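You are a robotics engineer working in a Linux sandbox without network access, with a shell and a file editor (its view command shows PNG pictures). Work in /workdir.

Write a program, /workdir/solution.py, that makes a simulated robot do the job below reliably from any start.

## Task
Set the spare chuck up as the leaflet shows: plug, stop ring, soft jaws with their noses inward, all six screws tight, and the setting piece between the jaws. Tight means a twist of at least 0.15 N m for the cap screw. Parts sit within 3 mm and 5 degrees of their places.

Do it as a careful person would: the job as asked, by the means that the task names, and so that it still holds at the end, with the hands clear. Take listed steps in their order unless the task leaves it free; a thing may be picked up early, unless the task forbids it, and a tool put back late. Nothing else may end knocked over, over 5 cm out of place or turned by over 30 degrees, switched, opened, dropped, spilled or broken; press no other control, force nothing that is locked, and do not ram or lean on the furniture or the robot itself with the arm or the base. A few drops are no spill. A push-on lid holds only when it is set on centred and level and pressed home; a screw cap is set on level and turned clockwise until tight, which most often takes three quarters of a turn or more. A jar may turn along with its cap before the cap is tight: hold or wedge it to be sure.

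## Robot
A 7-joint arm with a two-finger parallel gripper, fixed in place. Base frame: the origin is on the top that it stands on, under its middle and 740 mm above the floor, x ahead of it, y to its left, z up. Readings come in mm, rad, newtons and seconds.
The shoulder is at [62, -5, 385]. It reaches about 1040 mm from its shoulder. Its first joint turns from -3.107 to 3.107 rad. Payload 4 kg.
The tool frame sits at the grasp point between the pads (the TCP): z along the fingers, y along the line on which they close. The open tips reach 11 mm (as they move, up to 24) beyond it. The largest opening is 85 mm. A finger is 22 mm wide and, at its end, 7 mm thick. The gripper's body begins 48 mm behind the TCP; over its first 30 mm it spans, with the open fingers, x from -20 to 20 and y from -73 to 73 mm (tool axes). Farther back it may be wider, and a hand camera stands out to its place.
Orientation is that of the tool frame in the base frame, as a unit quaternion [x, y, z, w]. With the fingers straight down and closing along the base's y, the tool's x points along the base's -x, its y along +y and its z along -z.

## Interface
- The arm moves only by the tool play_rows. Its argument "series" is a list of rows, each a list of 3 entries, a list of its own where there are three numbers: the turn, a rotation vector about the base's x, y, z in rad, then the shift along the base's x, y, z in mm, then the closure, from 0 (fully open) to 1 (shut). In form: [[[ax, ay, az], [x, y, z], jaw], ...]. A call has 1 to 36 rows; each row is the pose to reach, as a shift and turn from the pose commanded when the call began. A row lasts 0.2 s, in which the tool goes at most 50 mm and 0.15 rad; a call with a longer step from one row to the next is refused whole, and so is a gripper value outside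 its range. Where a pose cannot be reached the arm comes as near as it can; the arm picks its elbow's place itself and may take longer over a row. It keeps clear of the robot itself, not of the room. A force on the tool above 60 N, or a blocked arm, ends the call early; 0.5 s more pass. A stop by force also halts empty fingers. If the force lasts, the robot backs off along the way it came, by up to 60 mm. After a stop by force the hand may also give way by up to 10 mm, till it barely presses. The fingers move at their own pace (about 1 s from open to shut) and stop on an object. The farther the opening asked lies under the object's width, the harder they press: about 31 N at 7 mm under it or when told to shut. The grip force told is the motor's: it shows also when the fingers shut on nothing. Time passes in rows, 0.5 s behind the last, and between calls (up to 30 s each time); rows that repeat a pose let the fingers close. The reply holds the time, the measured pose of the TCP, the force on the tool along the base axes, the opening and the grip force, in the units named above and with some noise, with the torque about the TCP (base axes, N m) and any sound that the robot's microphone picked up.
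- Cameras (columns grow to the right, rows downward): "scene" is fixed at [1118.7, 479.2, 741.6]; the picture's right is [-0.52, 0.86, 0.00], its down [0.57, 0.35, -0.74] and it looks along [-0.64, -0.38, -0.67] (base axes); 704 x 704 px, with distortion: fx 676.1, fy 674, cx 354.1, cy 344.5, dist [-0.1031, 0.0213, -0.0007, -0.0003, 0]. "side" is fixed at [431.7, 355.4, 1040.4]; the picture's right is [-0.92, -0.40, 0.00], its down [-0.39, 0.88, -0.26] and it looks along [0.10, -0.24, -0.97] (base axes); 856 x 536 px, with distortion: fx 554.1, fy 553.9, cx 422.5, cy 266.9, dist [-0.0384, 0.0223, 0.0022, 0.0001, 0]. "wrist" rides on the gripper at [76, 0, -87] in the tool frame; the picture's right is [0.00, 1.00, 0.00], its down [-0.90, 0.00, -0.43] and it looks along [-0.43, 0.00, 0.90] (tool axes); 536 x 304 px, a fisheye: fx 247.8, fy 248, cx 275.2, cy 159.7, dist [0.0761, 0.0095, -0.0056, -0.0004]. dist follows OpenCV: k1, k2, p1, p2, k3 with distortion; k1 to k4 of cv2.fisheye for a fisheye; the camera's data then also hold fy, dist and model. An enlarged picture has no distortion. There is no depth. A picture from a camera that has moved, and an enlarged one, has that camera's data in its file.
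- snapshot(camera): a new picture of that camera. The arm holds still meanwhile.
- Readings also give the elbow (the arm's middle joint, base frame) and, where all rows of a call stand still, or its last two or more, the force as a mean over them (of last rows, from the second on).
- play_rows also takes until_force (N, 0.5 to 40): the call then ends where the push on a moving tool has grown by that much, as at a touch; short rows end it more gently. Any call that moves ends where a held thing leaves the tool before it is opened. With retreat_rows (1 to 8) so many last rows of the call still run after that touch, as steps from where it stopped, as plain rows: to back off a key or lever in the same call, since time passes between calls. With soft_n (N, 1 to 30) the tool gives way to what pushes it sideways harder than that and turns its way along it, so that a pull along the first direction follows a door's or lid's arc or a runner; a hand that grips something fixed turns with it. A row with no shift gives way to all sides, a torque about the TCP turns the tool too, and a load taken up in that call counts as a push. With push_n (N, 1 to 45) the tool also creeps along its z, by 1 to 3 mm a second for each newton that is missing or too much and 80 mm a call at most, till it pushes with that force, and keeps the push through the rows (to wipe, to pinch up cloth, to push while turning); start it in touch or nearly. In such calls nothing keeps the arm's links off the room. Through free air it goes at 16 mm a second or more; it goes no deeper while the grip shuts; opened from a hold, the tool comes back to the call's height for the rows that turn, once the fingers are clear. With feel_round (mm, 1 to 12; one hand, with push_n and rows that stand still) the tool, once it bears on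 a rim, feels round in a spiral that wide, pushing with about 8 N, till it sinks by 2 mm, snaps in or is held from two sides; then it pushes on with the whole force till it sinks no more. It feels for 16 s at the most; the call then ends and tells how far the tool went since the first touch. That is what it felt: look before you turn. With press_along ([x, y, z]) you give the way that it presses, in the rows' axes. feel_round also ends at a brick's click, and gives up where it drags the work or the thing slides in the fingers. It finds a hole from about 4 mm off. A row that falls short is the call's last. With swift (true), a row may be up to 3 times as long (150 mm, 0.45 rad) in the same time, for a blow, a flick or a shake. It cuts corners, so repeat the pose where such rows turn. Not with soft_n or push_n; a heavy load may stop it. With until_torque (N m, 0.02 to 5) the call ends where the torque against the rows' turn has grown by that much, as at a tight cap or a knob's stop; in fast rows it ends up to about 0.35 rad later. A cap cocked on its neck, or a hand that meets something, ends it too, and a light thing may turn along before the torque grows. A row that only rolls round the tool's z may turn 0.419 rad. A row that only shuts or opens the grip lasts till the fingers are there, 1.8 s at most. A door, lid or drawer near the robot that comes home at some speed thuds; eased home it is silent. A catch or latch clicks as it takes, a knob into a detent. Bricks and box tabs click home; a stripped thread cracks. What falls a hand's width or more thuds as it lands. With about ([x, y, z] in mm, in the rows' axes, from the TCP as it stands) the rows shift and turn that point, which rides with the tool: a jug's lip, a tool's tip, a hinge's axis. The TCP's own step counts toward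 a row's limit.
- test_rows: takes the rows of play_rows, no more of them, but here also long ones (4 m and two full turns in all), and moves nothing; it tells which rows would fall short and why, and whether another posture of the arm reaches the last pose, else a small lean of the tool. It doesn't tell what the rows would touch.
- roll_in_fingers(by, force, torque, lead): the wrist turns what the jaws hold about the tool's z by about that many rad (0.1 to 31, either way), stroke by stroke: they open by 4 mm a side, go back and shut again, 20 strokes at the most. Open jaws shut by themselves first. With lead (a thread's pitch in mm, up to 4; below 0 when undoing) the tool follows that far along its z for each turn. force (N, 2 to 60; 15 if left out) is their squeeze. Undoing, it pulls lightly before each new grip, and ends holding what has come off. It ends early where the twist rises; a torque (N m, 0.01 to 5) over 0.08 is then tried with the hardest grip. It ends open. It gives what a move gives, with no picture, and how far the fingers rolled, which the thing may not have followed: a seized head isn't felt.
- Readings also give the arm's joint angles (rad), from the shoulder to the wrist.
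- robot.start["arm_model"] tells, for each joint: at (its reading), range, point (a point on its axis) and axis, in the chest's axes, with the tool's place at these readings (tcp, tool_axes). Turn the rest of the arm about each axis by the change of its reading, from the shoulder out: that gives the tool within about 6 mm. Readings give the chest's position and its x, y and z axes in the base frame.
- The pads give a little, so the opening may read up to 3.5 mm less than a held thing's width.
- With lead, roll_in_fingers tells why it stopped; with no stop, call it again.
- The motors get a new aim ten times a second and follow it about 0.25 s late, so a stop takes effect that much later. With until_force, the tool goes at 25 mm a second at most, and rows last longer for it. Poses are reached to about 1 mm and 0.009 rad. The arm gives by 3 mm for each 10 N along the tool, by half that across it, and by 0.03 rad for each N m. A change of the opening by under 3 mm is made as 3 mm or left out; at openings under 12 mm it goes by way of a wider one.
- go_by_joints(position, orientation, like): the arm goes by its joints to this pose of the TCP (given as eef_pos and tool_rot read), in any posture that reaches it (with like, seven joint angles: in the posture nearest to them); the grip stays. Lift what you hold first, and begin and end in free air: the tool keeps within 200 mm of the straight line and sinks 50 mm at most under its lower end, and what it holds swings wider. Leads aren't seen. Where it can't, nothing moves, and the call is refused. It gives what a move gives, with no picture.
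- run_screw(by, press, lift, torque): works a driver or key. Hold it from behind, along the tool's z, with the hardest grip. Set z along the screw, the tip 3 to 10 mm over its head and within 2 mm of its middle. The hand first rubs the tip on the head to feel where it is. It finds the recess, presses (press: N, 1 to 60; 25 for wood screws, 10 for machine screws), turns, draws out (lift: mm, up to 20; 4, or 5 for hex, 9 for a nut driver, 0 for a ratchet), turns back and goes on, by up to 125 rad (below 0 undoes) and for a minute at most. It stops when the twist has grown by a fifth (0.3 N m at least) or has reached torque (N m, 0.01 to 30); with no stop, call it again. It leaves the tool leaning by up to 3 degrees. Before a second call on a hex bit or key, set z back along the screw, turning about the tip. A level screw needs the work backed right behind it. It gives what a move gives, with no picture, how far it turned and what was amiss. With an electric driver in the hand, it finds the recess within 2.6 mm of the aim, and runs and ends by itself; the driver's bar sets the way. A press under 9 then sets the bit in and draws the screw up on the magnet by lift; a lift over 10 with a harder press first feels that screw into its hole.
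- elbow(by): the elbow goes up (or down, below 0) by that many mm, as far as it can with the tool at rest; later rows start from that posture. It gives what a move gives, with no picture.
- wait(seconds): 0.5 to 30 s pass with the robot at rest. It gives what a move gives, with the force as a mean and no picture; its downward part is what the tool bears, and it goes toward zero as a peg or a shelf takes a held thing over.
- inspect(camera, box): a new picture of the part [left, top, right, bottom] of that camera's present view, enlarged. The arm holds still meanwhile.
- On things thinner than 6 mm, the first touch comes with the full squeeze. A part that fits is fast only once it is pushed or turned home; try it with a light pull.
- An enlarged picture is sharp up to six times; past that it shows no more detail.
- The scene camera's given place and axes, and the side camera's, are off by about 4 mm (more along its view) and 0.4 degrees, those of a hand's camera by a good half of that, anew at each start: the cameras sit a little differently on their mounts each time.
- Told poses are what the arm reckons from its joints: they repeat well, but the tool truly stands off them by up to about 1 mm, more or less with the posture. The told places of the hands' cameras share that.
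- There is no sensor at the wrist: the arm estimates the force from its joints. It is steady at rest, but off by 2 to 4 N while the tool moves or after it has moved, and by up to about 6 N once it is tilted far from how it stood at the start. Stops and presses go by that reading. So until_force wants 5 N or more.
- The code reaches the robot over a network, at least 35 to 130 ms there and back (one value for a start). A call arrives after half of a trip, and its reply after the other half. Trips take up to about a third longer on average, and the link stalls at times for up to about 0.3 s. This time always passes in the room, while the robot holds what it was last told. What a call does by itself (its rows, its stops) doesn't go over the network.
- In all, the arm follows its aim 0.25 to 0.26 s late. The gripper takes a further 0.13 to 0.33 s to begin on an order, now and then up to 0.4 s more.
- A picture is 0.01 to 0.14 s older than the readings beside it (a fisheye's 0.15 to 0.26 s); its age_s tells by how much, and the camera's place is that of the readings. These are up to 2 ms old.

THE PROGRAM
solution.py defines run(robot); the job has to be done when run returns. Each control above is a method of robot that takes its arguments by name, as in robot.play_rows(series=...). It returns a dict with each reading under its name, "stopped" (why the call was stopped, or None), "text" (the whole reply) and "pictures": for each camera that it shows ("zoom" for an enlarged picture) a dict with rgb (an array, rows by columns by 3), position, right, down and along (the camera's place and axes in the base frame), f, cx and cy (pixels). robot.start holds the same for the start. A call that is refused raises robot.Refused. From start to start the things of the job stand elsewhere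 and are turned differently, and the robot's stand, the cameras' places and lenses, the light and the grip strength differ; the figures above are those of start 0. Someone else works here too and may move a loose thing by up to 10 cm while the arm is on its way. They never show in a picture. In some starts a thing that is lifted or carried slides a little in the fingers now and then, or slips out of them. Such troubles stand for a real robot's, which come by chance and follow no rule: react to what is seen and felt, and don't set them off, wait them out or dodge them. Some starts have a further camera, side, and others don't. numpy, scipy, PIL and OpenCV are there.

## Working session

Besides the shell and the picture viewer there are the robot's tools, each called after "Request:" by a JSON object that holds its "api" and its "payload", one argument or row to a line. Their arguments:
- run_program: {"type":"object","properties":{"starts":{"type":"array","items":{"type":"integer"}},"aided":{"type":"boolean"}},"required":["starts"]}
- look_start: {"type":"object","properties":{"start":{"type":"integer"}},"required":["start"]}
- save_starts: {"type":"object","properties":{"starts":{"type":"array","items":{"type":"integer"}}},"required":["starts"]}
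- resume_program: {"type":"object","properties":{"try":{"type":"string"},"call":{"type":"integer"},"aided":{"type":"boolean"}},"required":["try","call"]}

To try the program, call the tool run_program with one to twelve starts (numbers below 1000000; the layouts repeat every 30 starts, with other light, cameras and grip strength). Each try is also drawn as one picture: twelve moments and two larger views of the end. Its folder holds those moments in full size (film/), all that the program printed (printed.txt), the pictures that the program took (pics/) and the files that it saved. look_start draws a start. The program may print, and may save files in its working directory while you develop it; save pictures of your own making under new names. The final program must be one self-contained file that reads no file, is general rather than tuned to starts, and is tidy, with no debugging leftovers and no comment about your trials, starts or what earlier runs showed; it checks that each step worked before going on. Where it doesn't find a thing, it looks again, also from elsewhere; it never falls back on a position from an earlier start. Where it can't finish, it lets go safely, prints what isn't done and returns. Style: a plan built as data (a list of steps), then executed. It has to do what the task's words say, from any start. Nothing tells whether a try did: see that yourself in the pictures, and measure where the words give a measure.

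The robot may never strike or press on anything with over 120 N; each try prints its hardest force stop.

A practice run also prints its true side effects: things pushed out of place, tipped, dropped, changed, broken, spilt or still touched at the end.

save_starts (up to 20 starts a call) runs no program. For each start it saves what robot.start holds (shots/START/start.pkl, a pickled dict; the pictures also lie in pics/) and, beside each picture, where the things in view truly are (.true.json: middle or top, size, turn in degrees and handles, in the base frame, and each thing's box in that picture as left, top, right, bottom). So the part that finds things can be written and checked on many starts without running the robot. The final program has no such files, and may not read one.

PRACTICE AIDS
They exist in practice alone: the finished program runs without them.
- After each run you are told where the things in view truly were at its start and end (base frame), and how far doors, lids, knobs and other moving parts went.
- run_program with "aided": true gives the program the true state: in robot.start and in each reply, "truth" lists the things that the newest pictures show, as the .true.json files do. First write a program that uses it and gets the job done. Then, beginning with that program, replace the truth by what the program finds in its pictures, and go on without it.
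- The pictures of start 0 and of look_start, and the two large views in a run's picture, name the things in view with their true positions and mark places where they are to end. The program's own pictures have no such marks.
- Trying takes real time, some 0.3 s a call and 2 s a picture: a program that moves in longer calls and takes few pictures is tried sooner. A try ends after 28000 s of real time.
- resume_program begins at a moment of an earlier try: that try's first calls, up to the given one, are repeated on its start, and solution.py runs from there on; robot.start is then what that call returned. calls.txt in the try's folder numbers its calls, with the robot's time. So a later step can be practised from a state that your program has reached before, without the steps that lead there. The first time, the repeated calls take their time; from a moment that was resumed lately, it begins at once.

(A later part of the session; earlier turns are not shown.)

```bash
cd /workdir; python3 -c "
import pickle,cv2,numpy as np,os,json
ims=[]
for s in list(range(20,30))+[48]:
    d=pickle.load(open(f'shots/{s}/start.pkl','rb'))
    p=d['pictures']
    print(s,d['eef_pos'],d['tool_rot'],[(c,q['rgb'].shape[:2],np.round(q['position']).tolist(),q['f']) for c,q in p.items()])
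    im=p['scene']['rgb'][:,:,::-1]
    im=cv2.resize(im,(500,500),interpolation=cv2.INTER_AREA);cv2.putText(im,str(s),(10,30),0,1,(0,255,255),2)
    ims.append(im)
ims.append(ims[0]*0)
cv2.imwrite('tmp/m0.png',np.vstack([np.hstack(ims[i*4:i*4+4]) for i in range(3)]))
for s in list(range(30))+[48]:
    if not os.path.exists(f'shots/{s}/start.pkl'): continue
    t=json.load(open(f'shots/{s}/pics/000_scene.true.json'))['things']
    d=pickle.load(open(f'shots/{s}/start.pkl','rb'))
    print(s,np.round(d['chest position']),' '.join(x['name'].split()[-1][:4]+':%d,%d,%d/%d'%(*x['centre'],x['yaw']) + ('T%d'%x['tilt'] if x['tilt'] else '') for x in t), set(tuple(x['size']) for x in t if 'sett' in x['name']))
"
```

```text
20 [527.7, 131.7, 296.8] [0.0, 1.0, 0.0, 0.001] [('scene', (704, 704), [1292.0, 221.0, 702.0], 629.7), ('wrist', (304, 536), [453.0, 131.0, 384.0], 247.8), ('side', (536, 856), [742.0, 450.0, 1399.0], 691.5)]
21 [340.9, 360.3, 279.6] [0.0, 1.0, 0.0, 0.0] [('scene', (704, 704), [1207.0, 126.0, 741.0], 618.0), ('wrist', (304, 536), [264.0, 360.0, 367.0], 247.8), ('side', (536, 856), [477.0, 270.0, 1055.0], 511.8)]
22 [542.1, -226.3, 288.8] [0.0, 1.0, 0.0, 0.0] [('scene', (704, 704), [-246.0, 516.0, 1029.0], 865.4), ('wrist', (304, 536), [467.0, -227.0, 376.0], 247.8), ('side', (536, 856), [816.0, 268.0, 1015.0], 459.4)]
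23 [343.3, 309.4, 273.6] [0.0, 1.0, 0.0, 0.0] [('scene', (704, 704), [1016.0, 363.0, 886.0], 669.9), ('wrist', (304, 536), [269.0, 309.0, 361.0], 247.8), ('side', (536, 856), [379.0, 240.0, 1064.0], 587.9)]
24 [328.4, 432.4, 272.2] [0.0, 1.0, -0.001, 0.0] [('scene', (704, 704), [-360.0, 433.0, 884.0], 605.7), ('wrist', (304, 536), [254.0, 432.0, 360.0], 247.8), ('side', (536, 856), [176.0, 631.0, 1114.0], 630.8)]
25 [311.4, 344.7, 322.7] [0.0, 1.0, 0.001, 0.0] [('scene', (704, 704), [725.0, 1039.0, 745.0], 694.4), ('wrist', (304, 536), [236.0, 344.0, 410.0], 247.8), ('side', (536, 856), [19.0, 731.0, 1351.0], 691.5)]
26 [69.0, 423.5, 353.8] [0.0, 1.0, 0.0, 0.0] [('scene', (704, 704), [550.0, 1188.0, 678.0], 666.6), ('wrist', (304, 536), [-7.0, 425.0, 441.0], 247.8), ('side', (536, 856), [140.0, 769.0, 1060.0], 628.0)]
27 [542.9, 20.2, 307.1] [0.0, 1.0, 0.001, 0.001] [('scene', (704, 704), [1148.0, 308.0, 849.0], 627.6), ('wrist', (304, 536), [466.0, 21.0, 395.0], 247.8), ('side', (536, 856), [522.0, 314.0, 1074.0], 510.4)]
28 [516.2, 167.3, 300.5] [0.0, 1.0, 0.0, -0.001] [('scene', (704, 704), [1160.0, 211.0, 804.0], 727.7), ('wrist', (304, 536), [441.0, 166.0, 388.0], 247.8), ('side', (536, 856), [549.0, -8.0, 1082.0], 628.2)]
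29 [-31.6, -445.0, 328.9] [0.0, 1.0, 0.0, 0.0] [('scene', (704, 704), [269.0, -1114.0, 774.0], 645.8), ('wrist', (304, 536), [-108.0, -444.0, 416.0], 247.8), ('side', (536, 856), [316.0, -500.0, 1024.0], 514.4)]
48 [397.0, 208.7, 284.9] [0.0, 1.0, 0.0, 0.0] [('scene', (704, 704), [1114.0, 429.0, 840.0], 730.1), ('wrist', (304, 536), [320.0, 208.0, 372.0], 247.8), ('side', (536, 856), [688.0, 98.0, 1105.0], 569.6)]
0 [ -0.   0. 385.] plug:823,75,15/31 ring:865,-51,8/-35 piec:207,50,20/-21 jaw:718,111,14/-165 jaw:754,25,14/96 jaw:708,-164,14/11 scre:337,133,23/0 scre:305,133,23/0 scre:273,133,23/0 scre:337,97,23/0 scre:305,97,23/0 scre:273,97,23/0 key:320,-50,64/180 {(55.0, 55.0, 40.0)}
1 [ -0.  -0. 385.] plug:873,65,15/-63 ring:784,-107,8/-15 piec:206,-95,20/-38 jaw:719,101,14/28 jaw:676,10,14/166 jaw:702,-116,14/-5 scre:337,133,23/0 scre:305,133,23/0 scre:273,133,23/0 scre:337,97,23/0 scre:305,97,23/0 scre:273,97,23/0 leaf:562,-273,133/-175 key:320,-50,64/180 cart:60,-355,42/175 {(55.0, 55.0, 40.0)}
2 [ -0.  -0. 385.] plug:559,652,15/72 ring:667,495,8/16 piec:194,60,20/26 jaw:444,521,14/68 jaw:541,516,14/-134 jaw:592,386,14/-31 scre:180,297,23/45 scre:157,274,23/45 scre:134,252,23/45 scre:205,271,23/45 scre:182,249,23/45 scre:160,226,23/45 key:297,155,64/-135 leaf:636,169,133/-139 {(55.0, 55.0, 40.0)}
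3 [ -0.  -0. 385.] plug:208,-250,15/175 ring:175,-19,8/30 piec:840,-76,20/154 jaw:283,-213,14/179 jaw:366,-248,14/18 jaw:322,7,14/-150 scre:663,-233,23/180 scre:695,-233,23/180 scre:727,-233,23/180 scre:663,-197,23/180 scre:695,-197,23/180 scre:727,-197,23/180 {(55.0, 55.0, 40.0)}
4 [ -0.   0. 385.] plug:848,88,15/81 ring:817,-142,8/3 piec:196,-76,20/-13 jaw:768,146,14/-45 jaw:689,128,14/176 jaw:703,-71,14/-20 scre:337,133,23/0 scre:305,133,23/0 scre:273,133,23/0 scre:337,97,23/0 scre:305,97,23/0 scre:273,97,23/0 leaf:390,-299,133/-178 key:320,-50,64/180 {(55.0, 55.0, 40.0)}
5 [ -0.   0. 385.] plug:515,651,15/69 ring:607,506,8/3 piec:176,121,20/24 jaw:427,537,14/26 jaw:505,509,14/-140 jaw:590,380,14/-134 scre:180,297,23/45 scre:157,274,23/45 scre:134,252,23/45 scre:205,271,23/45 scre:182,249,23/45 scre:160,226,23/45 key:297,155,64/-135 leaf:684,180,133/-136 {(55.0, 55.0, 40.0)}
6 [  0.   0. 385.] plug:866,82,15/-11 ring:836,-82,8/117 piec:163,-102,20/-23 jaw:586,170,14/-11 jaw:736,106,14/-180 jaw:739,-24,14/30 scre:337,133,23/0 scre:305,133,23/0 scre:273,133,23/0 scre:337,97,23/0 scre:305,97,23/0 scre:273,97,23/0 key:320,-50,64/180 {(55.0, 55.0, 40.0)}
7 [ -0.   0. 385.] plug:567,606,15/-152 ring:721,451,8/15 piec:181,38,20/69 jaw:430,527,14/52 jaw:566,468,14/-110 jaw:610,410,14/14 scre:215,262,23/45 scre:192,239,23/45 scre:170,216,23/45 scre:240,236,23/45 scre:218,214,23/45 scre:195,191,23/45 leaf:627,100,133/-147 key:332,120,64/-135 {(55.0, 55.0, 40.0)}
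8 [ -0.  -0. 385.] plug:856,107,15/5 ring:826,-80,8/25 piec:164,54,20/1 jaw:611,130,14/-20 jaw:742,71,14/-166 jaw:695,-87,14/-40 scre:426,173,5/19T82 scre:305,133,23/0 scre:273,133,23/0 scre:337,97,23/0 scre:305,97,23/0 scre:273,97,23/0 {(55.0, 55.0, 40.0)}
9 [ -0.   0. 385.] plug:851,99,15/74 ring:842,-14,8/-10 piec:159,53,20/-8 jaw:663,136,14/35 jaw:730,57,14/-154 jaw:720,-60,14/-9 scre:337,133,23/0 scre:305,133,23/0 scre:273,133,23/0 scre:337,97,23/0 scre:305,97,23/0 scre:273,97,23/0 leaf:620,-273,133/174 key:320,-50,64/180 {(55.0, 55.0, 40.0)}
10 [ -0.  -0. 385.] plug:813,129,15/-36 ring:830,11,8/-56 piec:202,25,20/-19 jaw:725,137,14/-17 jaw:737,46,14/-178 jaw:737,-86,14/120 scre:337,133,23/0 scre:305,133,23/0 scre:273,133,23/0 scre:337,97,23/0 scre:305,97,23/0 scre:273,97,23/0 leaf:607,-259,133/-174 key:320,-50,64/180 {(55.0, 55.0, 40.0)}
11 [  0.   0. 385.] plug:824,84,15/-10 ring:839,-6,8/-99 piec:246,40,20/-2 jaw:638,117,14/-13 jaw:745,15,14/-87 jaw:728,-78,14/-15 scre:337,133,23/0 scre:305,133,23/0 scre:273,133,23/0 scre:337,97,23/0 scre:305,97,23/0 scre:273,97,23/0 key:320,-50,64/180 leaf:607,-275,133/-173 {(55.0, 55.0, 40.0)}
12 [  0.  -0. 385.] plug:540,594,15/11 ring:711,468,8/42 piec:207,57,20/84 jaw:405,606,14/48 jaw:412,498,14/179 jaw:534,483,14/61 scre:180,297,23/45 scre:157,274,23/45 scre:134,252,23/45 scre:205,271,23/45 scre:182,249,23/45 scre:160,226,23/45 key:297,155,64/-135 {(55.0, 55.0, 40.0)}
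13 [ -0.  -0. 385.] plug:780,173,15/-9 ring:840,-46,8/3 piec:231,-28,20/10 jaw:587,161,14/64 jaw:683,80,14/-25 jaw:723,-24,14/137 scre:337,133,23/0 scre:305,133,23/0 scre:273,133,23/0 scre:337,97,23/0 scre:305,97,23/0 scre:273,97,23/0 key:320,-50,64/180 {(55.0, 55.0, 40.0)}
14 [  0.  -0. 385.] plug:445,679,15/42 ring:576,647,8/48 piec:195,130,20/43 jaw:323,619,14/60 jaw:401,558,14/-117 jaw:500,514,14/-171 scre:109,368,23/45 scre:86,345,23/45 scre:64,322,23/45 scre:134,342,23/45 scre:112,320,23/45 scre:89,297,23/45 leaf:538,210,133/-119 key:226,226,64/-135 {(55.0, 55.0, 40.0)}
15 [  0.   0. 385.] plug:565,663,15/143 ring:706,450,8/86 piec:255,56,20/75 jaw:438,576,14/-109 jaw:541,396,14/135 jaw:648,363,14/-69 scre:180,297,23/45 scre:157,274,23/45 scre:134,252,23/45 scre:205,271,23/45 scre:182,249,23/45 scre:160,226,23/45 key:297,155,64/-135 {(55.0, 55.0, 40.0)}
16 [  0.  -0. 385.] plug:835,144,15/-5 ring:869,-41,8/31 piec:185,-106,20/-29 jaw:690,175,14/-1 jaw:719,32,14/-3 jaw:751,-76,14/10 scre:337,133,23/0 scre:305,133,23/0 scre:273,133,23/0 scre:337,97,23/0 scre:305,97,23/0 scre:273,97,23/0 key:320,-50,64/180 {(55.0, 55.0, 40.0)}
17 [  0.   0. 385.] plug:208,-277,15/126 ring:161,-201,8/2 piec:829,-80,20/156 jaw:337,-224,14/-158 jaw:303,-136,14/-62 jaw:260,0,14/164 scre:663,-233,23/180 scre:695,-233,23/180 scre:727,-233,23/180 scre:663,-197,23/180 scre:695,-197,23/180 scre:727,-197,23/180 key:680,-50,64/0 leaf:363,164,133/-2 {(55.0, 55.0, 40.0)}
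19 [ -0.  -0. 385.] plug:835,65,15/22 ring:877,-22,8/-5 piec:174,55,20/-32 jaw:736,155,14/18 jaw:683,50,14/-145 jaw:678,-27,14/134 scre:337,133,23/0 scre:305,133,23/0 scre:273,133,23/0 scre:337,97,23/0 scre:305,97,23/0 scre:273,97,23/0 {(55.0, 55.0, 40.0)}
20 [ -0.   0. 385.] plug:850,143,15/-3 ring:877,7,8/-20 piec:193,-91,20/3 jaw:614,150,14/40 jaw:712,25,14/-180 jaw:703,-61,14/-56 scre:337,133,23/0 scre:302,164,5/93T82 scre:273,133,23/0 scre:337,97,23/0 scre:305,97,23/0 scre:273,97,23/0 key:320,-50,64/180 {(55.0, 55.0, 40.0)}
21 [ -0.  -0. 385.] plug:798,90,15/27 ring:838,-125,8/-168 piec:205,-33,20/-32 jaw:658,122,14/97 jaw:689,-3,14/177 jaw:730,-77,14/-38 scre:337,133,23/0 scre:305,133,23/0 scre:273,133,23/0 scre:337,97,23/0 scre:305,97,23/0 scre:273,97,23/0 key:320,-50,64/180 {(55.0, 55.0, 40.0)}
22 [ -0.   0. 385.] plug:864,77,15/-140 ring:870,-63,8/-37 piec:220,-1,20/-3 jaw:733,119,14/23 jaw:726,40,14/62 jaw:745,-58,14/-142 scre:337,133,23/0 scre:305,133,23/0 scre:273,133,23/0 scre:337,97,23/0 scre:305,97,23/0 scre:273,97,23/0 leaf:429,-262,133/174 key:320,-50,64/180 {(55.0, 55.0, 40.0)}
23 [ -0.   0. 385.] plug:871,78,15/-19 ring:835,-125,8/-20 piec:177,47,20/-34 jaw:641,159,14/-83 jaw:720,67,14/-178 jaw:740,-33,14/-10 scre:337,133,23/0 scre:305,133,23/0 scre:273,133,23/0 scre:337,97,23/0 scre:305,97,23/0 scre:273,97,23/0 key:320,-50,64/180 {(55.0, 55.0, 40.0)}
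24 [  0.  -0. 385.] plug:460,715,15/56 ring:650,590,8/159 piec:185,118,20/14 jaw:332,624,14/31 jaw:483,573,14/-105 jaw:563,509,14/16 scre:109,368,23/45 scre:86,345,23/45 scre:64,322,23/45 scre:134,342,23/45 scre:112,320,23/45 scre:89,297,23/45 key:226,226,64/-135 leaf:497,223,133/-131 {(55.0, 55.0, 40.0)}
25 [  0.  -0. 385.] plug:534,688,15/62 ring:619,516,8/56 piec:296,119,20/20 jaw:429,601,14/84 jaw:359,558,14/-12 jaw:586,347,14/7 scre:144,332,23/45 scre:122,310,23/45 scre:99,287,23/45 scre:170,307,23/45 scre:147,284,23/45 scre:125,262,23/45 key:262,191,64/-135 leaf:578,124,133/-137 {(55.0, 55.0, 40.0)}
26 [  0.  -0. 385.] plug:496,687,15/64 ring:579,610,8/67 piec:149,83,20/60 jaw:332,595,14/70 jaw:405,577,14/-133 jaw:512,558,14/179 scre:109,368,23/45 scre:86,345,23/45 scre:64,322,23/45 scre:134,342,23/45 scre:112,320,23/45 scre:89,297,23/45 key:226,226,64/-135 {(55.0, 55.0, 40.0)}
27 [ -0.   0. 385.] plug:906,53,15/95 ring:842,-110,8/34 piec:216,-101,20/-6 jaw:711,139,14/-29 jaw:672,79,14/-177 jaw:749,57,14/-9 scre:337,133,23/0 scre:305,133,23/0 scre:273,133,23/0 scre:337,97,23/0 scre:305,97,23/0 scre:273,97,23/0 key:320,-50,64/180 leaf:630,-319,133/-177 {(55.0, 55.0, 40.0)}
28 [  0.  -0. 385.] plug:832,81,15/22 ring:829,-124,8/-25 piec:194,-52,20/4 jaw:659,134,14/-18 jaw:698,4,14/153 jaw:683,-91,14/67 scre:337,133,23/0 scre:305,133,23/0 scre:273,133,23/0 scre:337,97,23/0 scre:305,97,23/0 scre:273,97,23/0 key:320,-50,64/180 {(55.0, 55.0, 40.0)}
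29 [  0.   0. 385.] plug:78,-813,15/-69 ring:-28,-780,8/-55 piec:-39,-209,20/-123 jaw:148,-686,14/-12 jaw:3,-671,14/77 jaw:-88,-691,14/-85 scre:133,-337,23/-90 scre:133,-305,23/-90 scre:133,-273,23/-90 scre:97,-337,23/-90 scre:97,-305,23/-90 scre:97,-273,23/-90 key:-50,-320,64/90 leaf:-329,-469,133/88 {(55.0, 55.0, 40.0)}
48 [  0.  -0. 385.] plug:863,119,15/0 ring:788,-67,8/-36 piec:190,-83,20/-25 jaw:636,167,14/-56 jaw:724,109,14/-154 jaw:674,15,14/-106 scre:337,133,23/0 scre:305,133,23/0 scre:273,133,23/0 scre:337,97,23/0 scre:305,97,23/0 scre:273,97,23/0 key:320,-50,64/180 {(55.0, 55.0, 40.0)}
```

View /workdir/tmp/m0.png

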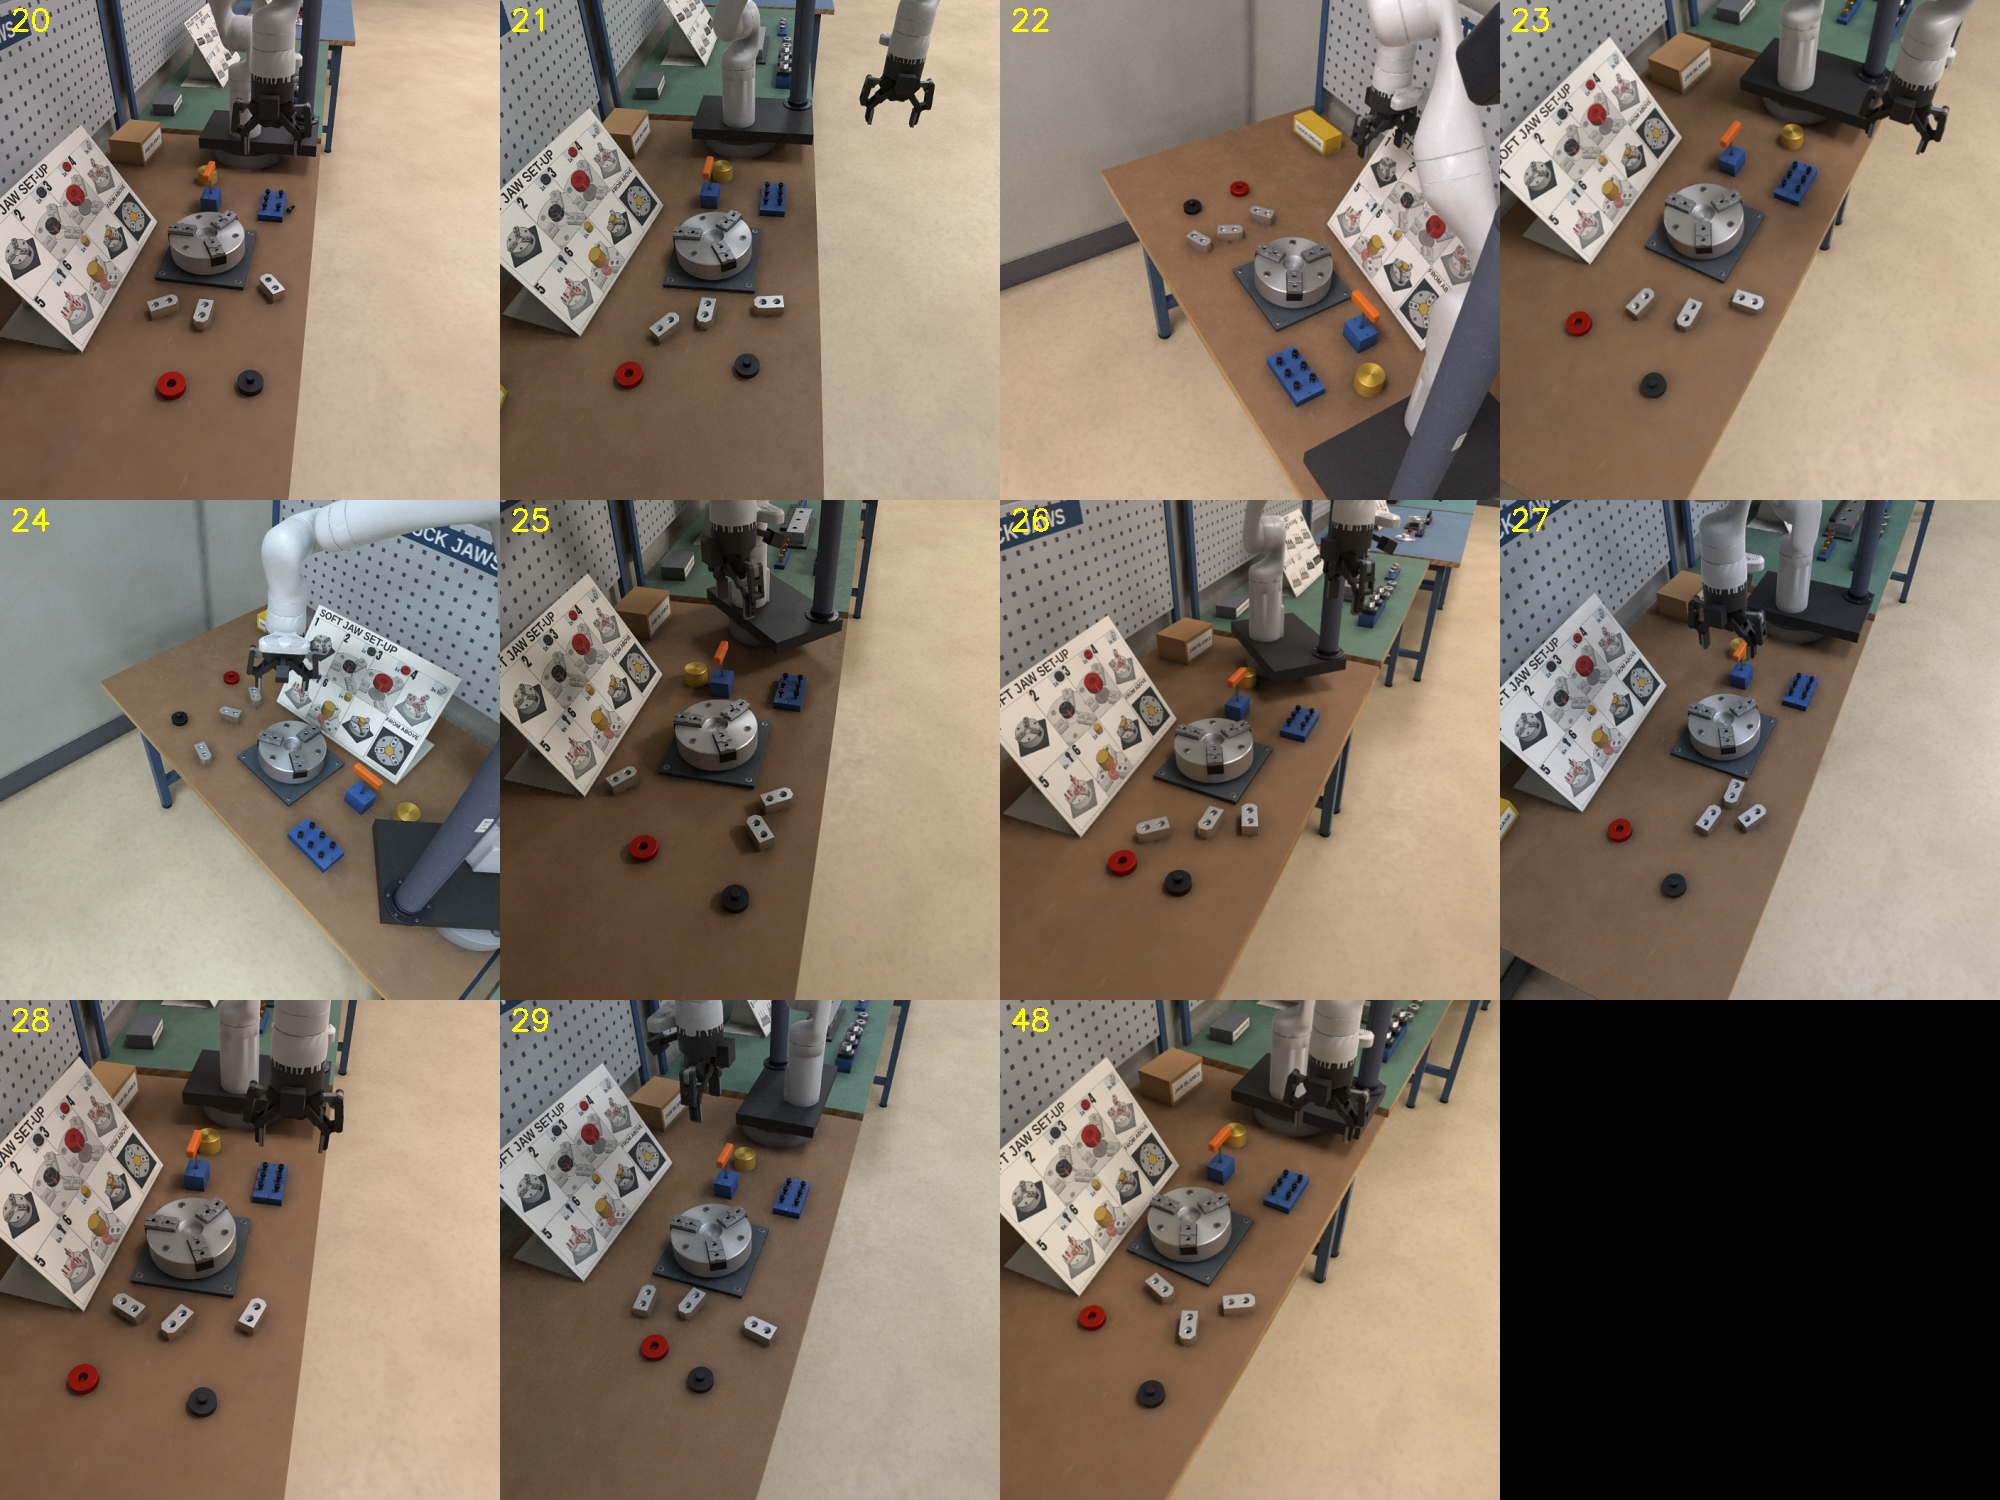

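```bash
cd /workdir; cat > solution.py <<'E'
import numpy as np
def run(robot):
    print([m for m in dir(robot) if not m.startswith('_')])
    print(robot.start.get('truth'))
    r=robot.inspect(camera='side',box=[450,0,730,200]); print(r['text']); print({k:v for k,v in r['pictures']['zoom'].items() if k!='rgb'}, r['pictures']['zoom']['rgb'].shape)
    r=robot.inspect(camera='side',box=[450,50,600,170])
    r=robot.inspect(camera='side',box=[550,80,700,200])
    r=robot.inspect(camera='side',box=[520,10,720,130])
    r=robot.inspect(camera='scene',box=[200,280,380,440]); print({k:v for k,v in r['pictures']['zoom'].items() if k!='rgb'}, r['pictures']['zoom']['rgb'].shape)
    r=robot.inspect(camera='scene',box=[170,440,310,570])
    r=robot.inspect(camera='scene',box=[310,215,460,350])
    # above the chuck
    r=robot.play_rows(series=[[[0,0,0],[0,-339*i/8,-100*i/8],0] for i in range(1,9)])
    print(r['text'], r['pictures'].keys())
    r=robot.snapshot(camera='wrist')
    r=robot.inspect(camera='wrist',box=[175,30,375,200]); print({k:v for k,v in r['pictures']['zoom'].items() if k!='rgb'}, r['pictures']['zoom']['rgb'].shape)
    r=robot.inspect(camera='wrist',box=[235,80,315,160]); print({k:v for k,v in r['pictures']['zoom'].items() if k!='rgb'}, r['pictures']['zoom']['rgb'].shape)
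    r=robot.inspect(camera='wrist',box=[0,0,536,304]); print({k:v for k,v in r['pictures']['zoom'].items() if k!='rgb'}, r['pictures']['zoom']['rgb'].shape)
E
```

```text
(no output)
```

Request:
{"api": "run_program", "payload": {
  "starts": [0],
  "aided": true
}}

```text
start 0: the program ran to its end; ended at 3 s after 12 calls; force stops 0; side effects: none; picture: runs/003_start0/film.png
truly, at the start (base frame, mm): bore plug middle [823.0, 75.0, 15.0], turned 31.0 degrees; stop ring middle [865.0, -51.0, 8.0], turned -35.0 degrees; setting piece middle [207.0, 50.0, 20.0], turned -21.0 degrees; soft jaw middle [718.0, 111.0, 14.0], turned -165.0 degrees; soft jaw middle [754.0, 25.0, 14.0], turned 96.0 degrees; soft jaw middle [708.0, -164.0, 14.0], turned 11.0 degrees; cap screw middle [337.0, 133.0, 23.0], turned 0.0 degrees; cap screw middle [305.0, 133.0, 23.0], turned 0.0 degrees; cap screw middle [273.0, 133.0, 23.0], turned 0.0 degrees; cap screw middle [337.0, 97.0, 23.0], turned 0.0 degrees; cap screw middle [305.0, 97.0, 23.0], turned 0.0 degrees; cap screw middle [273.0, 97.0, 23.0], turned 0.0 degrees; t-handle hex key middle [320.0, -50.0, 64.0], turned 180.0 degrees
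truly, at the end (base frame, mm): bore plug middle [823.0, 75.0, 15.0], turned 31.0 degrees; stop ring middle [865.0, -51.0, 8.0], turned -35.0 degrees; setting piece middle [207.0, 50.0, 20.0], turned -21.0 degrees; soft jaw middle [718.0, 111.0, 14.0], turned -165.0 degrees; soft jaw middle [754.0, 25.0, 14.0], turned 96.0 degrees; soft jaw middle [708.0, -164.0, 14.0], turned 11.0 degrees; cap screw middle [337.0, 133.0, 23.0], turned 0.0 degrees; cap screw middle [305.0, 133.0, 23.0], turned 0.0 degrees; cap screw middle [273.0, 133.0, 23.0], turned 0.0 degrees; cap screw middle [337.0, 97.0, 23.0], turned 0.0 degrees; cap screw middle [305.0, 97.0, 23.0], turned 0.0 degrees; cap screw middle [273.0, 97.0, 23.0], turned 0.0 degrees; t-handle hex key middle [320.0, -50.0, 64.0], turned 180.0 degrees; leaflet middle [410.0, -316.0, 133.0], turned -176.0 degrees
 133.0, 23.0], 'size': [13.0, 13.0, 33.0], 'yaw': 0.0, 'tilt': 0, 'foot_top_z': [6.0, 39.0]}, {'name': 'cap screw', 'centre': [273.0, 133.0, 23.0], 'size': [13.0, 13.0, 33.0], 'yaw': 0.0, 'tilt': 0, 'foot_top_z': [6.0, 39.0]}, {'name': 'cap screw', 'centre': [337.0, 97.0, 23.0], 'size': [13.0, 13.0, 33.0], 'yaw': 0.0, 'tilt': 0, 'foot_top_z': [6.0, 39.0]}, {'name': 'cap screw', 'centre': [305.0, 97.0, 23.0], 'size': [13.0, 13.0, 33.0], 'yaw': 0.0, 'tilt': 0, 'foot_top_z': [6.0, 39.0]}, {'name': 'cap screw', 'centre': [273.0, 97.0, 23.0], 'size': [13.0, 13.0, 33.0], 'yaw': 0.0, 'tilt': 0, 'foot_top_z': [6.0, 39.0]}, {'name': 't-handle hex key', 'centre': [320.0, -50.0, 64.0], 'size': [76.0, 18.0, 116.0], 'yaw': 180.0, 'tilt': 0, 'foot_top_z': [6.0, 122.0]}]
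2.61 times; it has an f, cx and cy of its own
{'position': array([ 431.7,  355.4, 1040.4]), 'right': array([-0.9155, -0.4024,  0.    ]), 'down': array([-0.3885,  0.8839, -0.2606]), 'along': array([ 0.1048, -0.2385, -0.9655]), 'f': 1448.8, 'cx': -16.9, 'cy': 711.7, 'age_s': 0.075} (537, 856, 3)
{'position': array([1118.7,  479.2,  741.6]), 'right': array([-0.5179,  0.8555,  0.    ]), 'down': array([ 0.5732,  0.347 , -0.7423]), 'along': array([-0.635 , -0.3844, -0.6701]), 'f': 2626.3, 'cx': 603.1, 'cy': 290.6, 'age_s': 0.09} (704, 704, 3)
time_s: 2.9
eef_pos: [509.8, -49.7, 201.6]
tool_rot: [0.0, 1.0, 0.002, 0.0]
force: [-1.3, -1.0, 0.2]
moment: [0.23, -0.13, -0.06]
grip_width: 85.1
gripper_force: 0.1
joint angles: [-0.468, 0.66, -0.538, 1.765, 0.431, 0.838, 2.871]
elbow: [284.9, -121.0, 719.1]
joints allow a turn about the tool's z of: [6.283, -0.873]
chest position: [-0.1, 0.2, 384.8]
chest axes: [[1.0, 0.0, 0.0], [0.0, 1.0, 0.0], [0.0, 0.0, 1.0]] dict_keys([])
{'position': array([435.3, -49.5, 289.7]), 'right': array([0.0018, 1.    , 0.0015]), 'down': array([ 0.9032, -0.0022,  0.4292]), 'along': array([ 4.292e-01,  6.000e-04, -9.032e-01]), 'f': 589.4, 'cx': 268.4, 'cy': 391.0, 'age_s': 0.23} (536, 536, 3)
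{'position': array([435.3, -49.3, 289.8]), 'right': array([1.8e-03, 1.0e+00, 8.0e-04]), 'down': array([ 0.9032, -0.0019,  0.4293]), 'along': array([ 4.293e-01, -1.000e-04, -9.032e-01]), 'f': 1605.4, 'cx': 269.0, 'cy': 533.9, 'age_s': 0.24} (536, 536, 3)
{'position': array([435.2, -49.3, 289.6]), 'right': array([1.9e-03, 1.0e+00, 3.0e-04]), 'down': array([ 0.9032, -0.0019,  0.4293]), 'along': array([ 4.293e-01, -5.000e-04, -9.032e-01]), 'f': 125.0, 'cx': 267.8, 'cy': 267.8, 'age_s': 0.24} (536, 536, 3)
```

```bash
cd /workdir; ls -R runs/003_start0; cat runs/003_start0/calls.txt; head -c 600 runs/003_start0/printed.txt
```

```text
runs/003_start0:
calls.txt
film
film.png
pics
printed.txt
solution.py

runs/003_start0/film:
00_0s.png
01_0s.png
02_0s.png
03_0s.png
04_0s.png
05_0s.png
06_3s.png
07_3s.png
08_3s.png
09_3s.png
10_3s.png
11_3s.png

runs/003_start0/pics:
000_scene.json
000_scene.png
000_side.json
000_side.png
000_wrist.json
000_wrist.png
001_zoom.json
001_zoom.png
002_zoom.json
002_zoom.png
003_zoom.json
003_zoom.png
004_zoom.json
004_zoom.png
005_zoom.json
005_zoom.png
006_zoom.json
006_zoom.png
007_zoom.json
007_zoom.png
009_wrist.json
009_wrist.png
010_zoom.json
010_zoom.png
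011_zoom.json
011_zoom.png
012_zoom.json
012_zoom.png
1 0.1 s inspect
2 0.2 s inspect
3 0.3 s inspect
4 0.4 s inspect
5 0.5 s inspect
6 0.6 s inspect
7 0.7 s inspect
8 2.9 s play_rows
9 3.0 s snapshot
10 3.1 s inspect
11 3.2 s inspect
12 3.3 s inspect
['Refused', 'start']
[{'name': 'bore plug', 'centre': [823.0, 75.0, 15.0], 'size': [46.0, 46.0, 30.0], 'yaw': 31.0, 'tilt': 0, 'foot_top_z': [0.0, 30.0]}, {'name': 'stop ring', 'centre': [865.0, -51.0, 8.0], 'size': [50.0, 50.0, 16.0], 'yaw': -35.0, 'tilt': 0, 'foot_top_z': [0.0, 16.0]}, {'name': 'setting piece', 'centre': [207.0, 50.0, 20.0], 'size': [55.0, 55.0, 40.0], 'yaw': -21.0, 'tilt': 0, 'foot_top_z': [0.0, 40.0]}, {'name': 'soft jaw', 'centre': [718.0, 111.0, 14.0], 'size': [60.0, 30.0, 28.0], 'yaw': -165.0, 'tilt': 0, 'foot_top_z': [0.0, 28.0]}, {'name': 'soft jaw', 'centre': [754.0,
```

View /workdir/runs/003_start0/film.png

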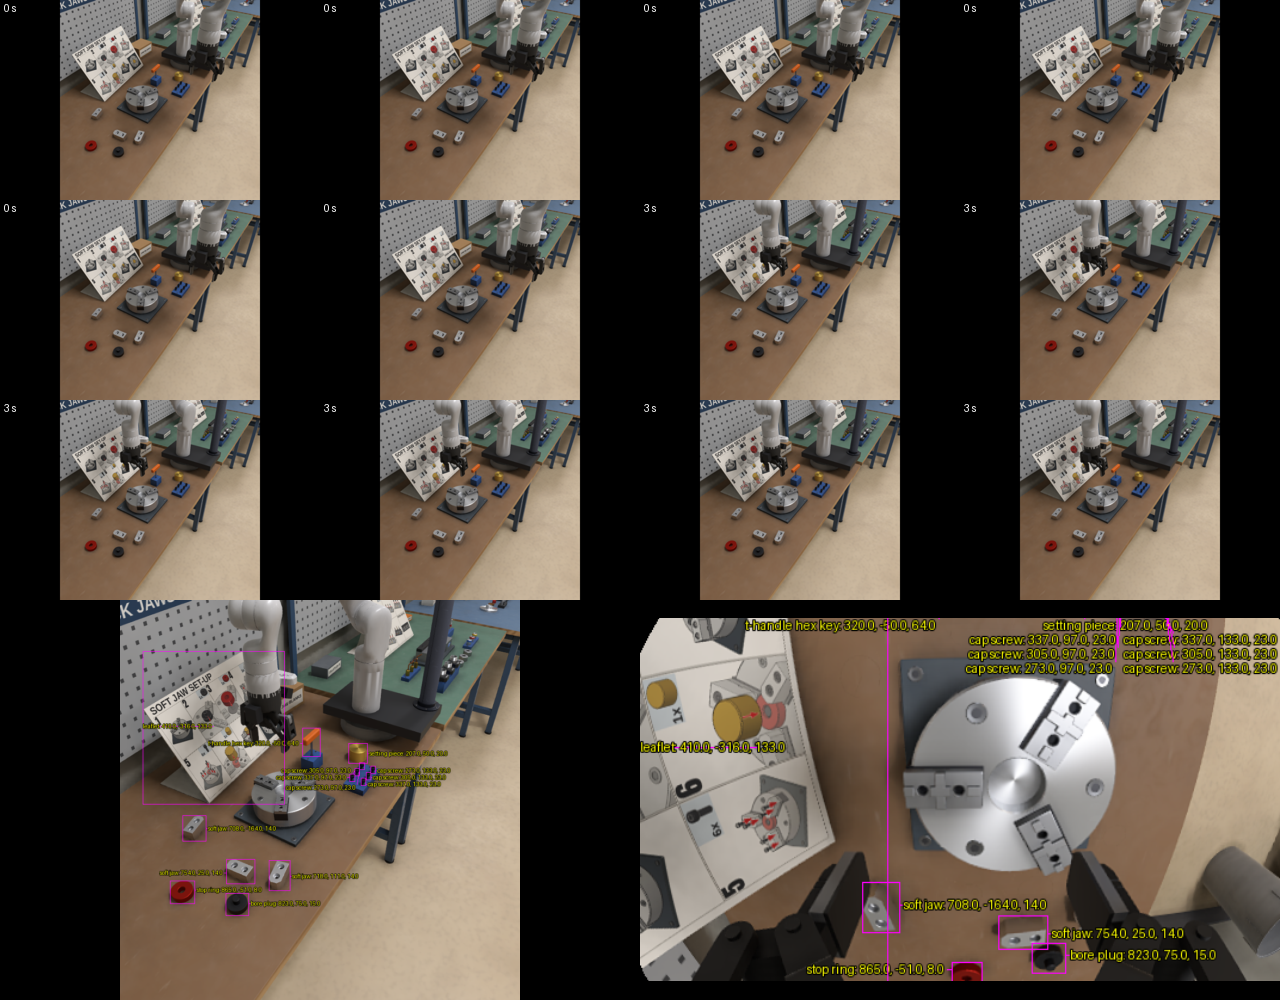

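View /workdir/runs/003_start0/pics/001_zoom.png

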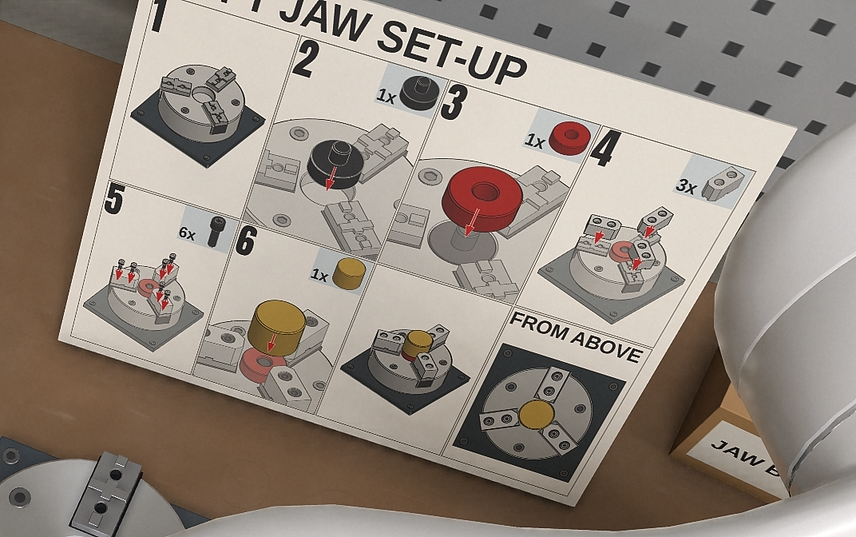

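```bash
cd /workdir; cat > mont.py <<'E'
import sys,cv2,numpy as np
def mont(files,out,cols=3,size=600):
    ims=[]
    for f in files:
        im=cv2.imread(f) if isinstance(f,str) else f
        s=size/max(im.shape[:2]); im=cv2.resize(im,None,fx=s,fy=s,interpolation=cv2.INTER_AREA if s<1 else cv2.INTER_CUBIC)
        if isinstance(f,str): cv2.putText(im,f.split('/')[-1][:-4],(5,18),0,.55,(0,255,255),1)
        ims.append(im)
    h=max(i.shape[0] for i in ims); w=max(i.shape[1] for i in ims)
    rows=-(-len(ims)//cols); M=np.zeros((rows*h,cols*w,3),np.uint8)
    for k,im in enumerate(ims): M[k//cols*h:k//cols*h+im.shape[0],k%cols*w:k%cols*w+im.shape[1]]=im
    cv2.imwrite(out,M)
if __name__=='__main__':
    mont(sys.argv[4:],sys.argv[1],int(sys.argv[2]),int(sys.argv[3]))
E
P=runs/003_start0/pics; python3 mont.py tmp/a.png 2 856 $P/002_zoom.png $P/003_zoom.png; python3 mont.py tmp/b.png 3 600 $P/00[567]_zoom.png $P/01[012]_zoom.png
```

```text
(no output)
```

View /workdir/tmp/a.png

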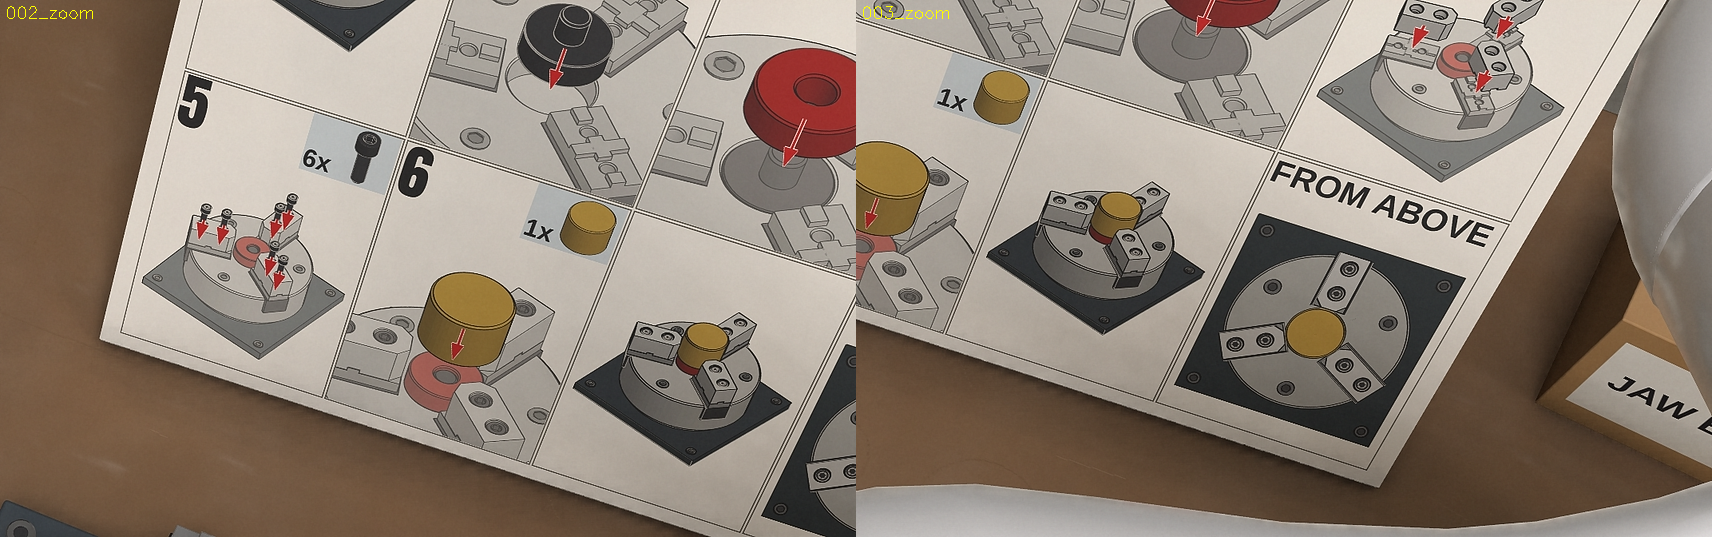

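View /workdir/tmp/b.png

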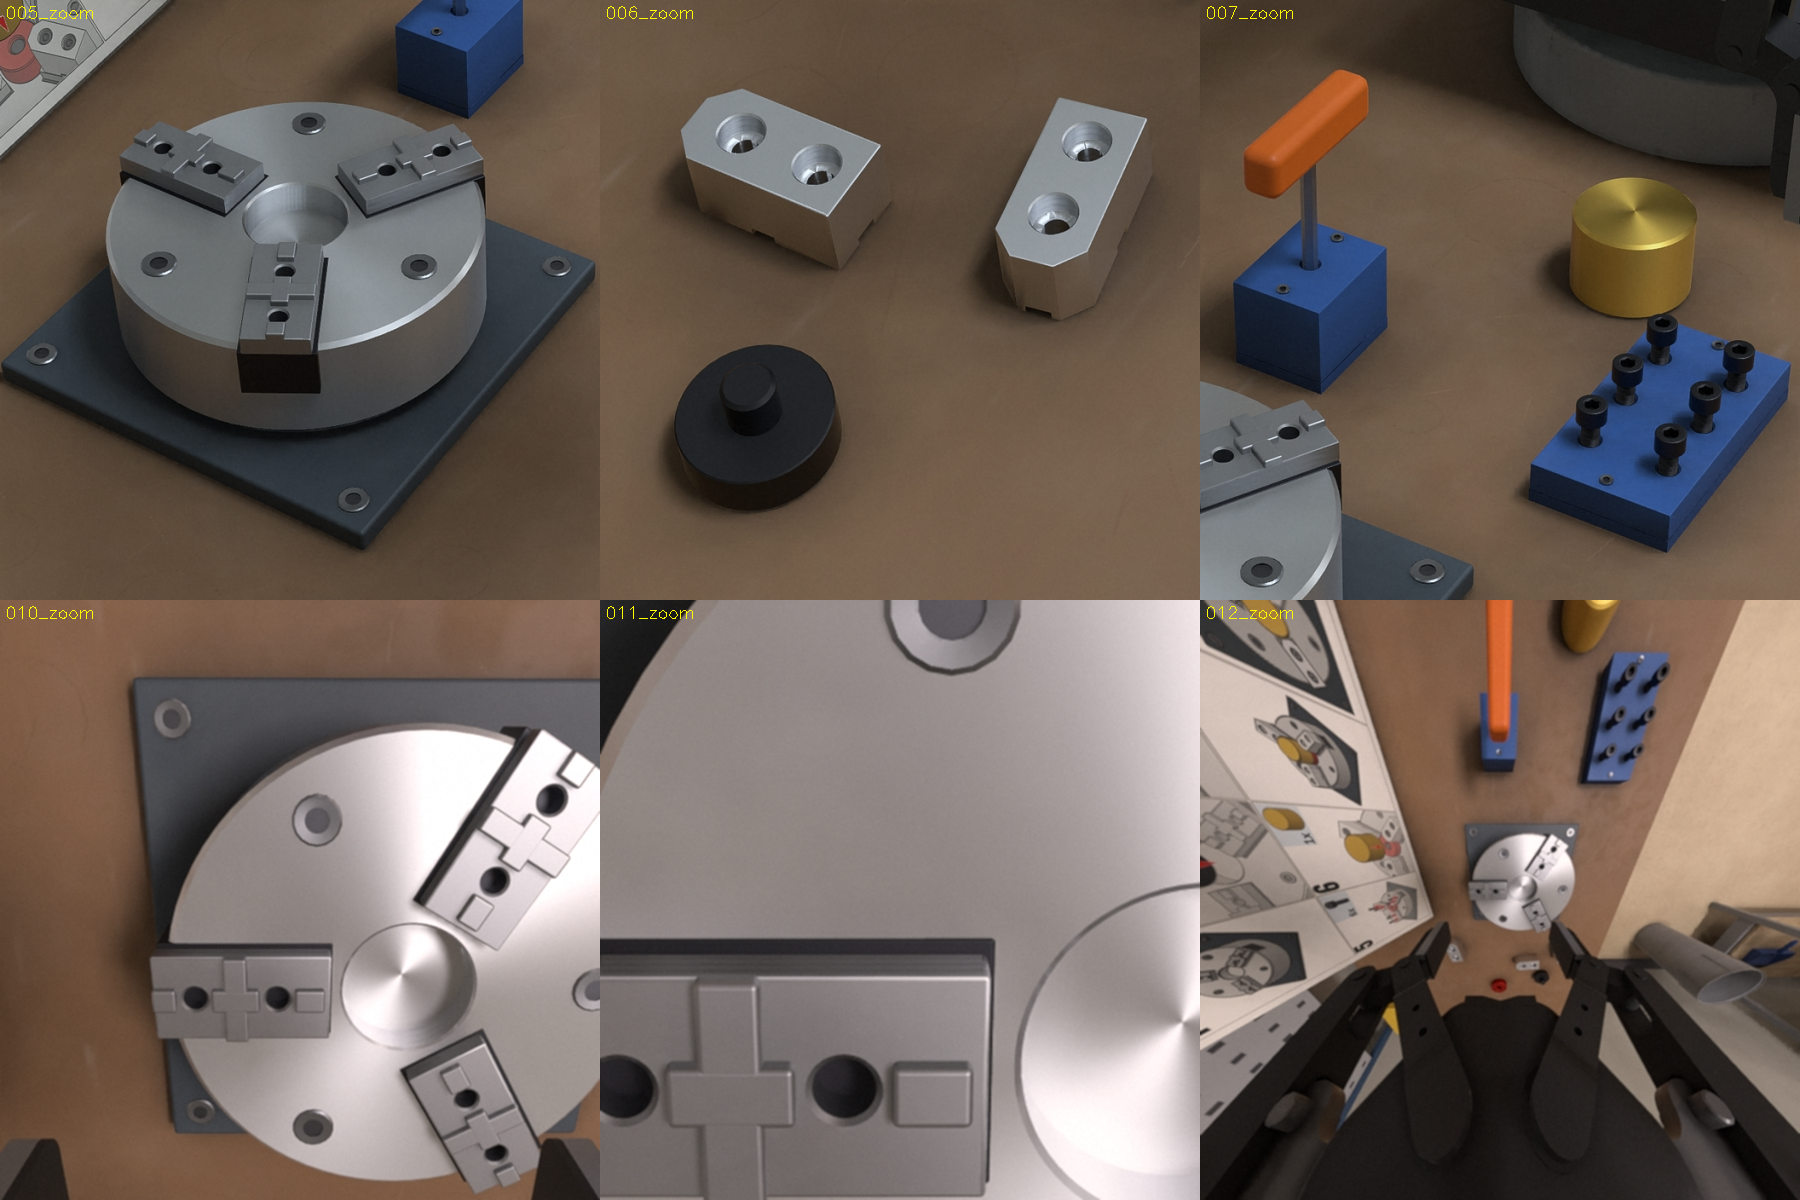

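```bash
cd /workdir
python3 - <<'E'
import pickle,numpy as np
from scipy.spatial.transform import Rotation as Ro
np.set_printoptions(precision=3,suppress=True)
for s in [0,1,3,12,29]:
    d=pickle.load(open(f'shots/{s}/start.pkl','rb')); m=d['arm_model']
    P=np.array(m['point'])+d['chest position'];A=np.array(m['axis']);q0=np.array(m['at'])
    R=np.eye(3);t=np.zeros(3);out=[]
    for i in range(7):
        out.append((R@P[i]+t,R@A[i]))
        Ri=Ro.from_rotvec(A[i]/np.linalg.norm(A[i])*(-q0[i])).as_matrix()
        t=t+R@(P[i]-Ri@P[i]);R=R@Ri
    print(s,q0)
    if s<2:
      for p,a in out: print(p,a)
      print(R@(np.array(m['tcp'])+d['chest position'])+t, R@np.array(m['tool_axes']).T)
E
```

```text
0 [ 0.441  0.631 -0.226  1.329  0.142  1.197  2.464]
[ 59.9   0.2 256.5] [0. 0. 1.]
[ 59.886  -5.213 384.8  ] [0. 1. 0.]
[ 59.887 -11.572 595.166] [-0.  0. -1.]
[ 59.875  -5.176 805.591] [0. 1. 0.]
[  59.83     1.201 1014.081] [ 0.  0. -1.]
[  59.837    1.406 1119.969] [0. 1. 0.]
[  59.828    1.546 1287.469] [ 0.  0. -1.]
[  59.827    1.614 1429.469] [[-1.  0. -0.]
 [-0. -1. -0.]
 [-0. -0.  1.]]
1 [-0.605  0.336  0.162  1.726 -0.06   1.084 -2.352]
[ 60.   -0.1 256.5] [0. 0. 1.]
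[ 59.951  -5.482 384.8  ] [-0.  1.  0.]
[ 60.016 -11.852 595.185] [-0. -0. -1.]
[ 60.048  -5.441 805.601] [ 0.  1. -0.]
[  60.106    0.93  1013.964] [ 0. -0. -1.]
[  60.062    1.068 1119.928] [ 0.  1. -0.]
[  60.043    1.258 1287.328] [-0. -0. -1.]
[  60.075    1.193 1429.428] [[-1. -0.  0.]
 [ 0. -1.  0.]
 [ 0.  0.  1.]]
3 [-1.15   0.421  0.063  1.576 -0.027  1.146 -1.925]
12 [ 1.4    0.497 -0.12   1.451  0.063  1.198  1.614]
29 [-1.722  0.411  0.079  1.593 -0.035  1.138 -1.333]
```

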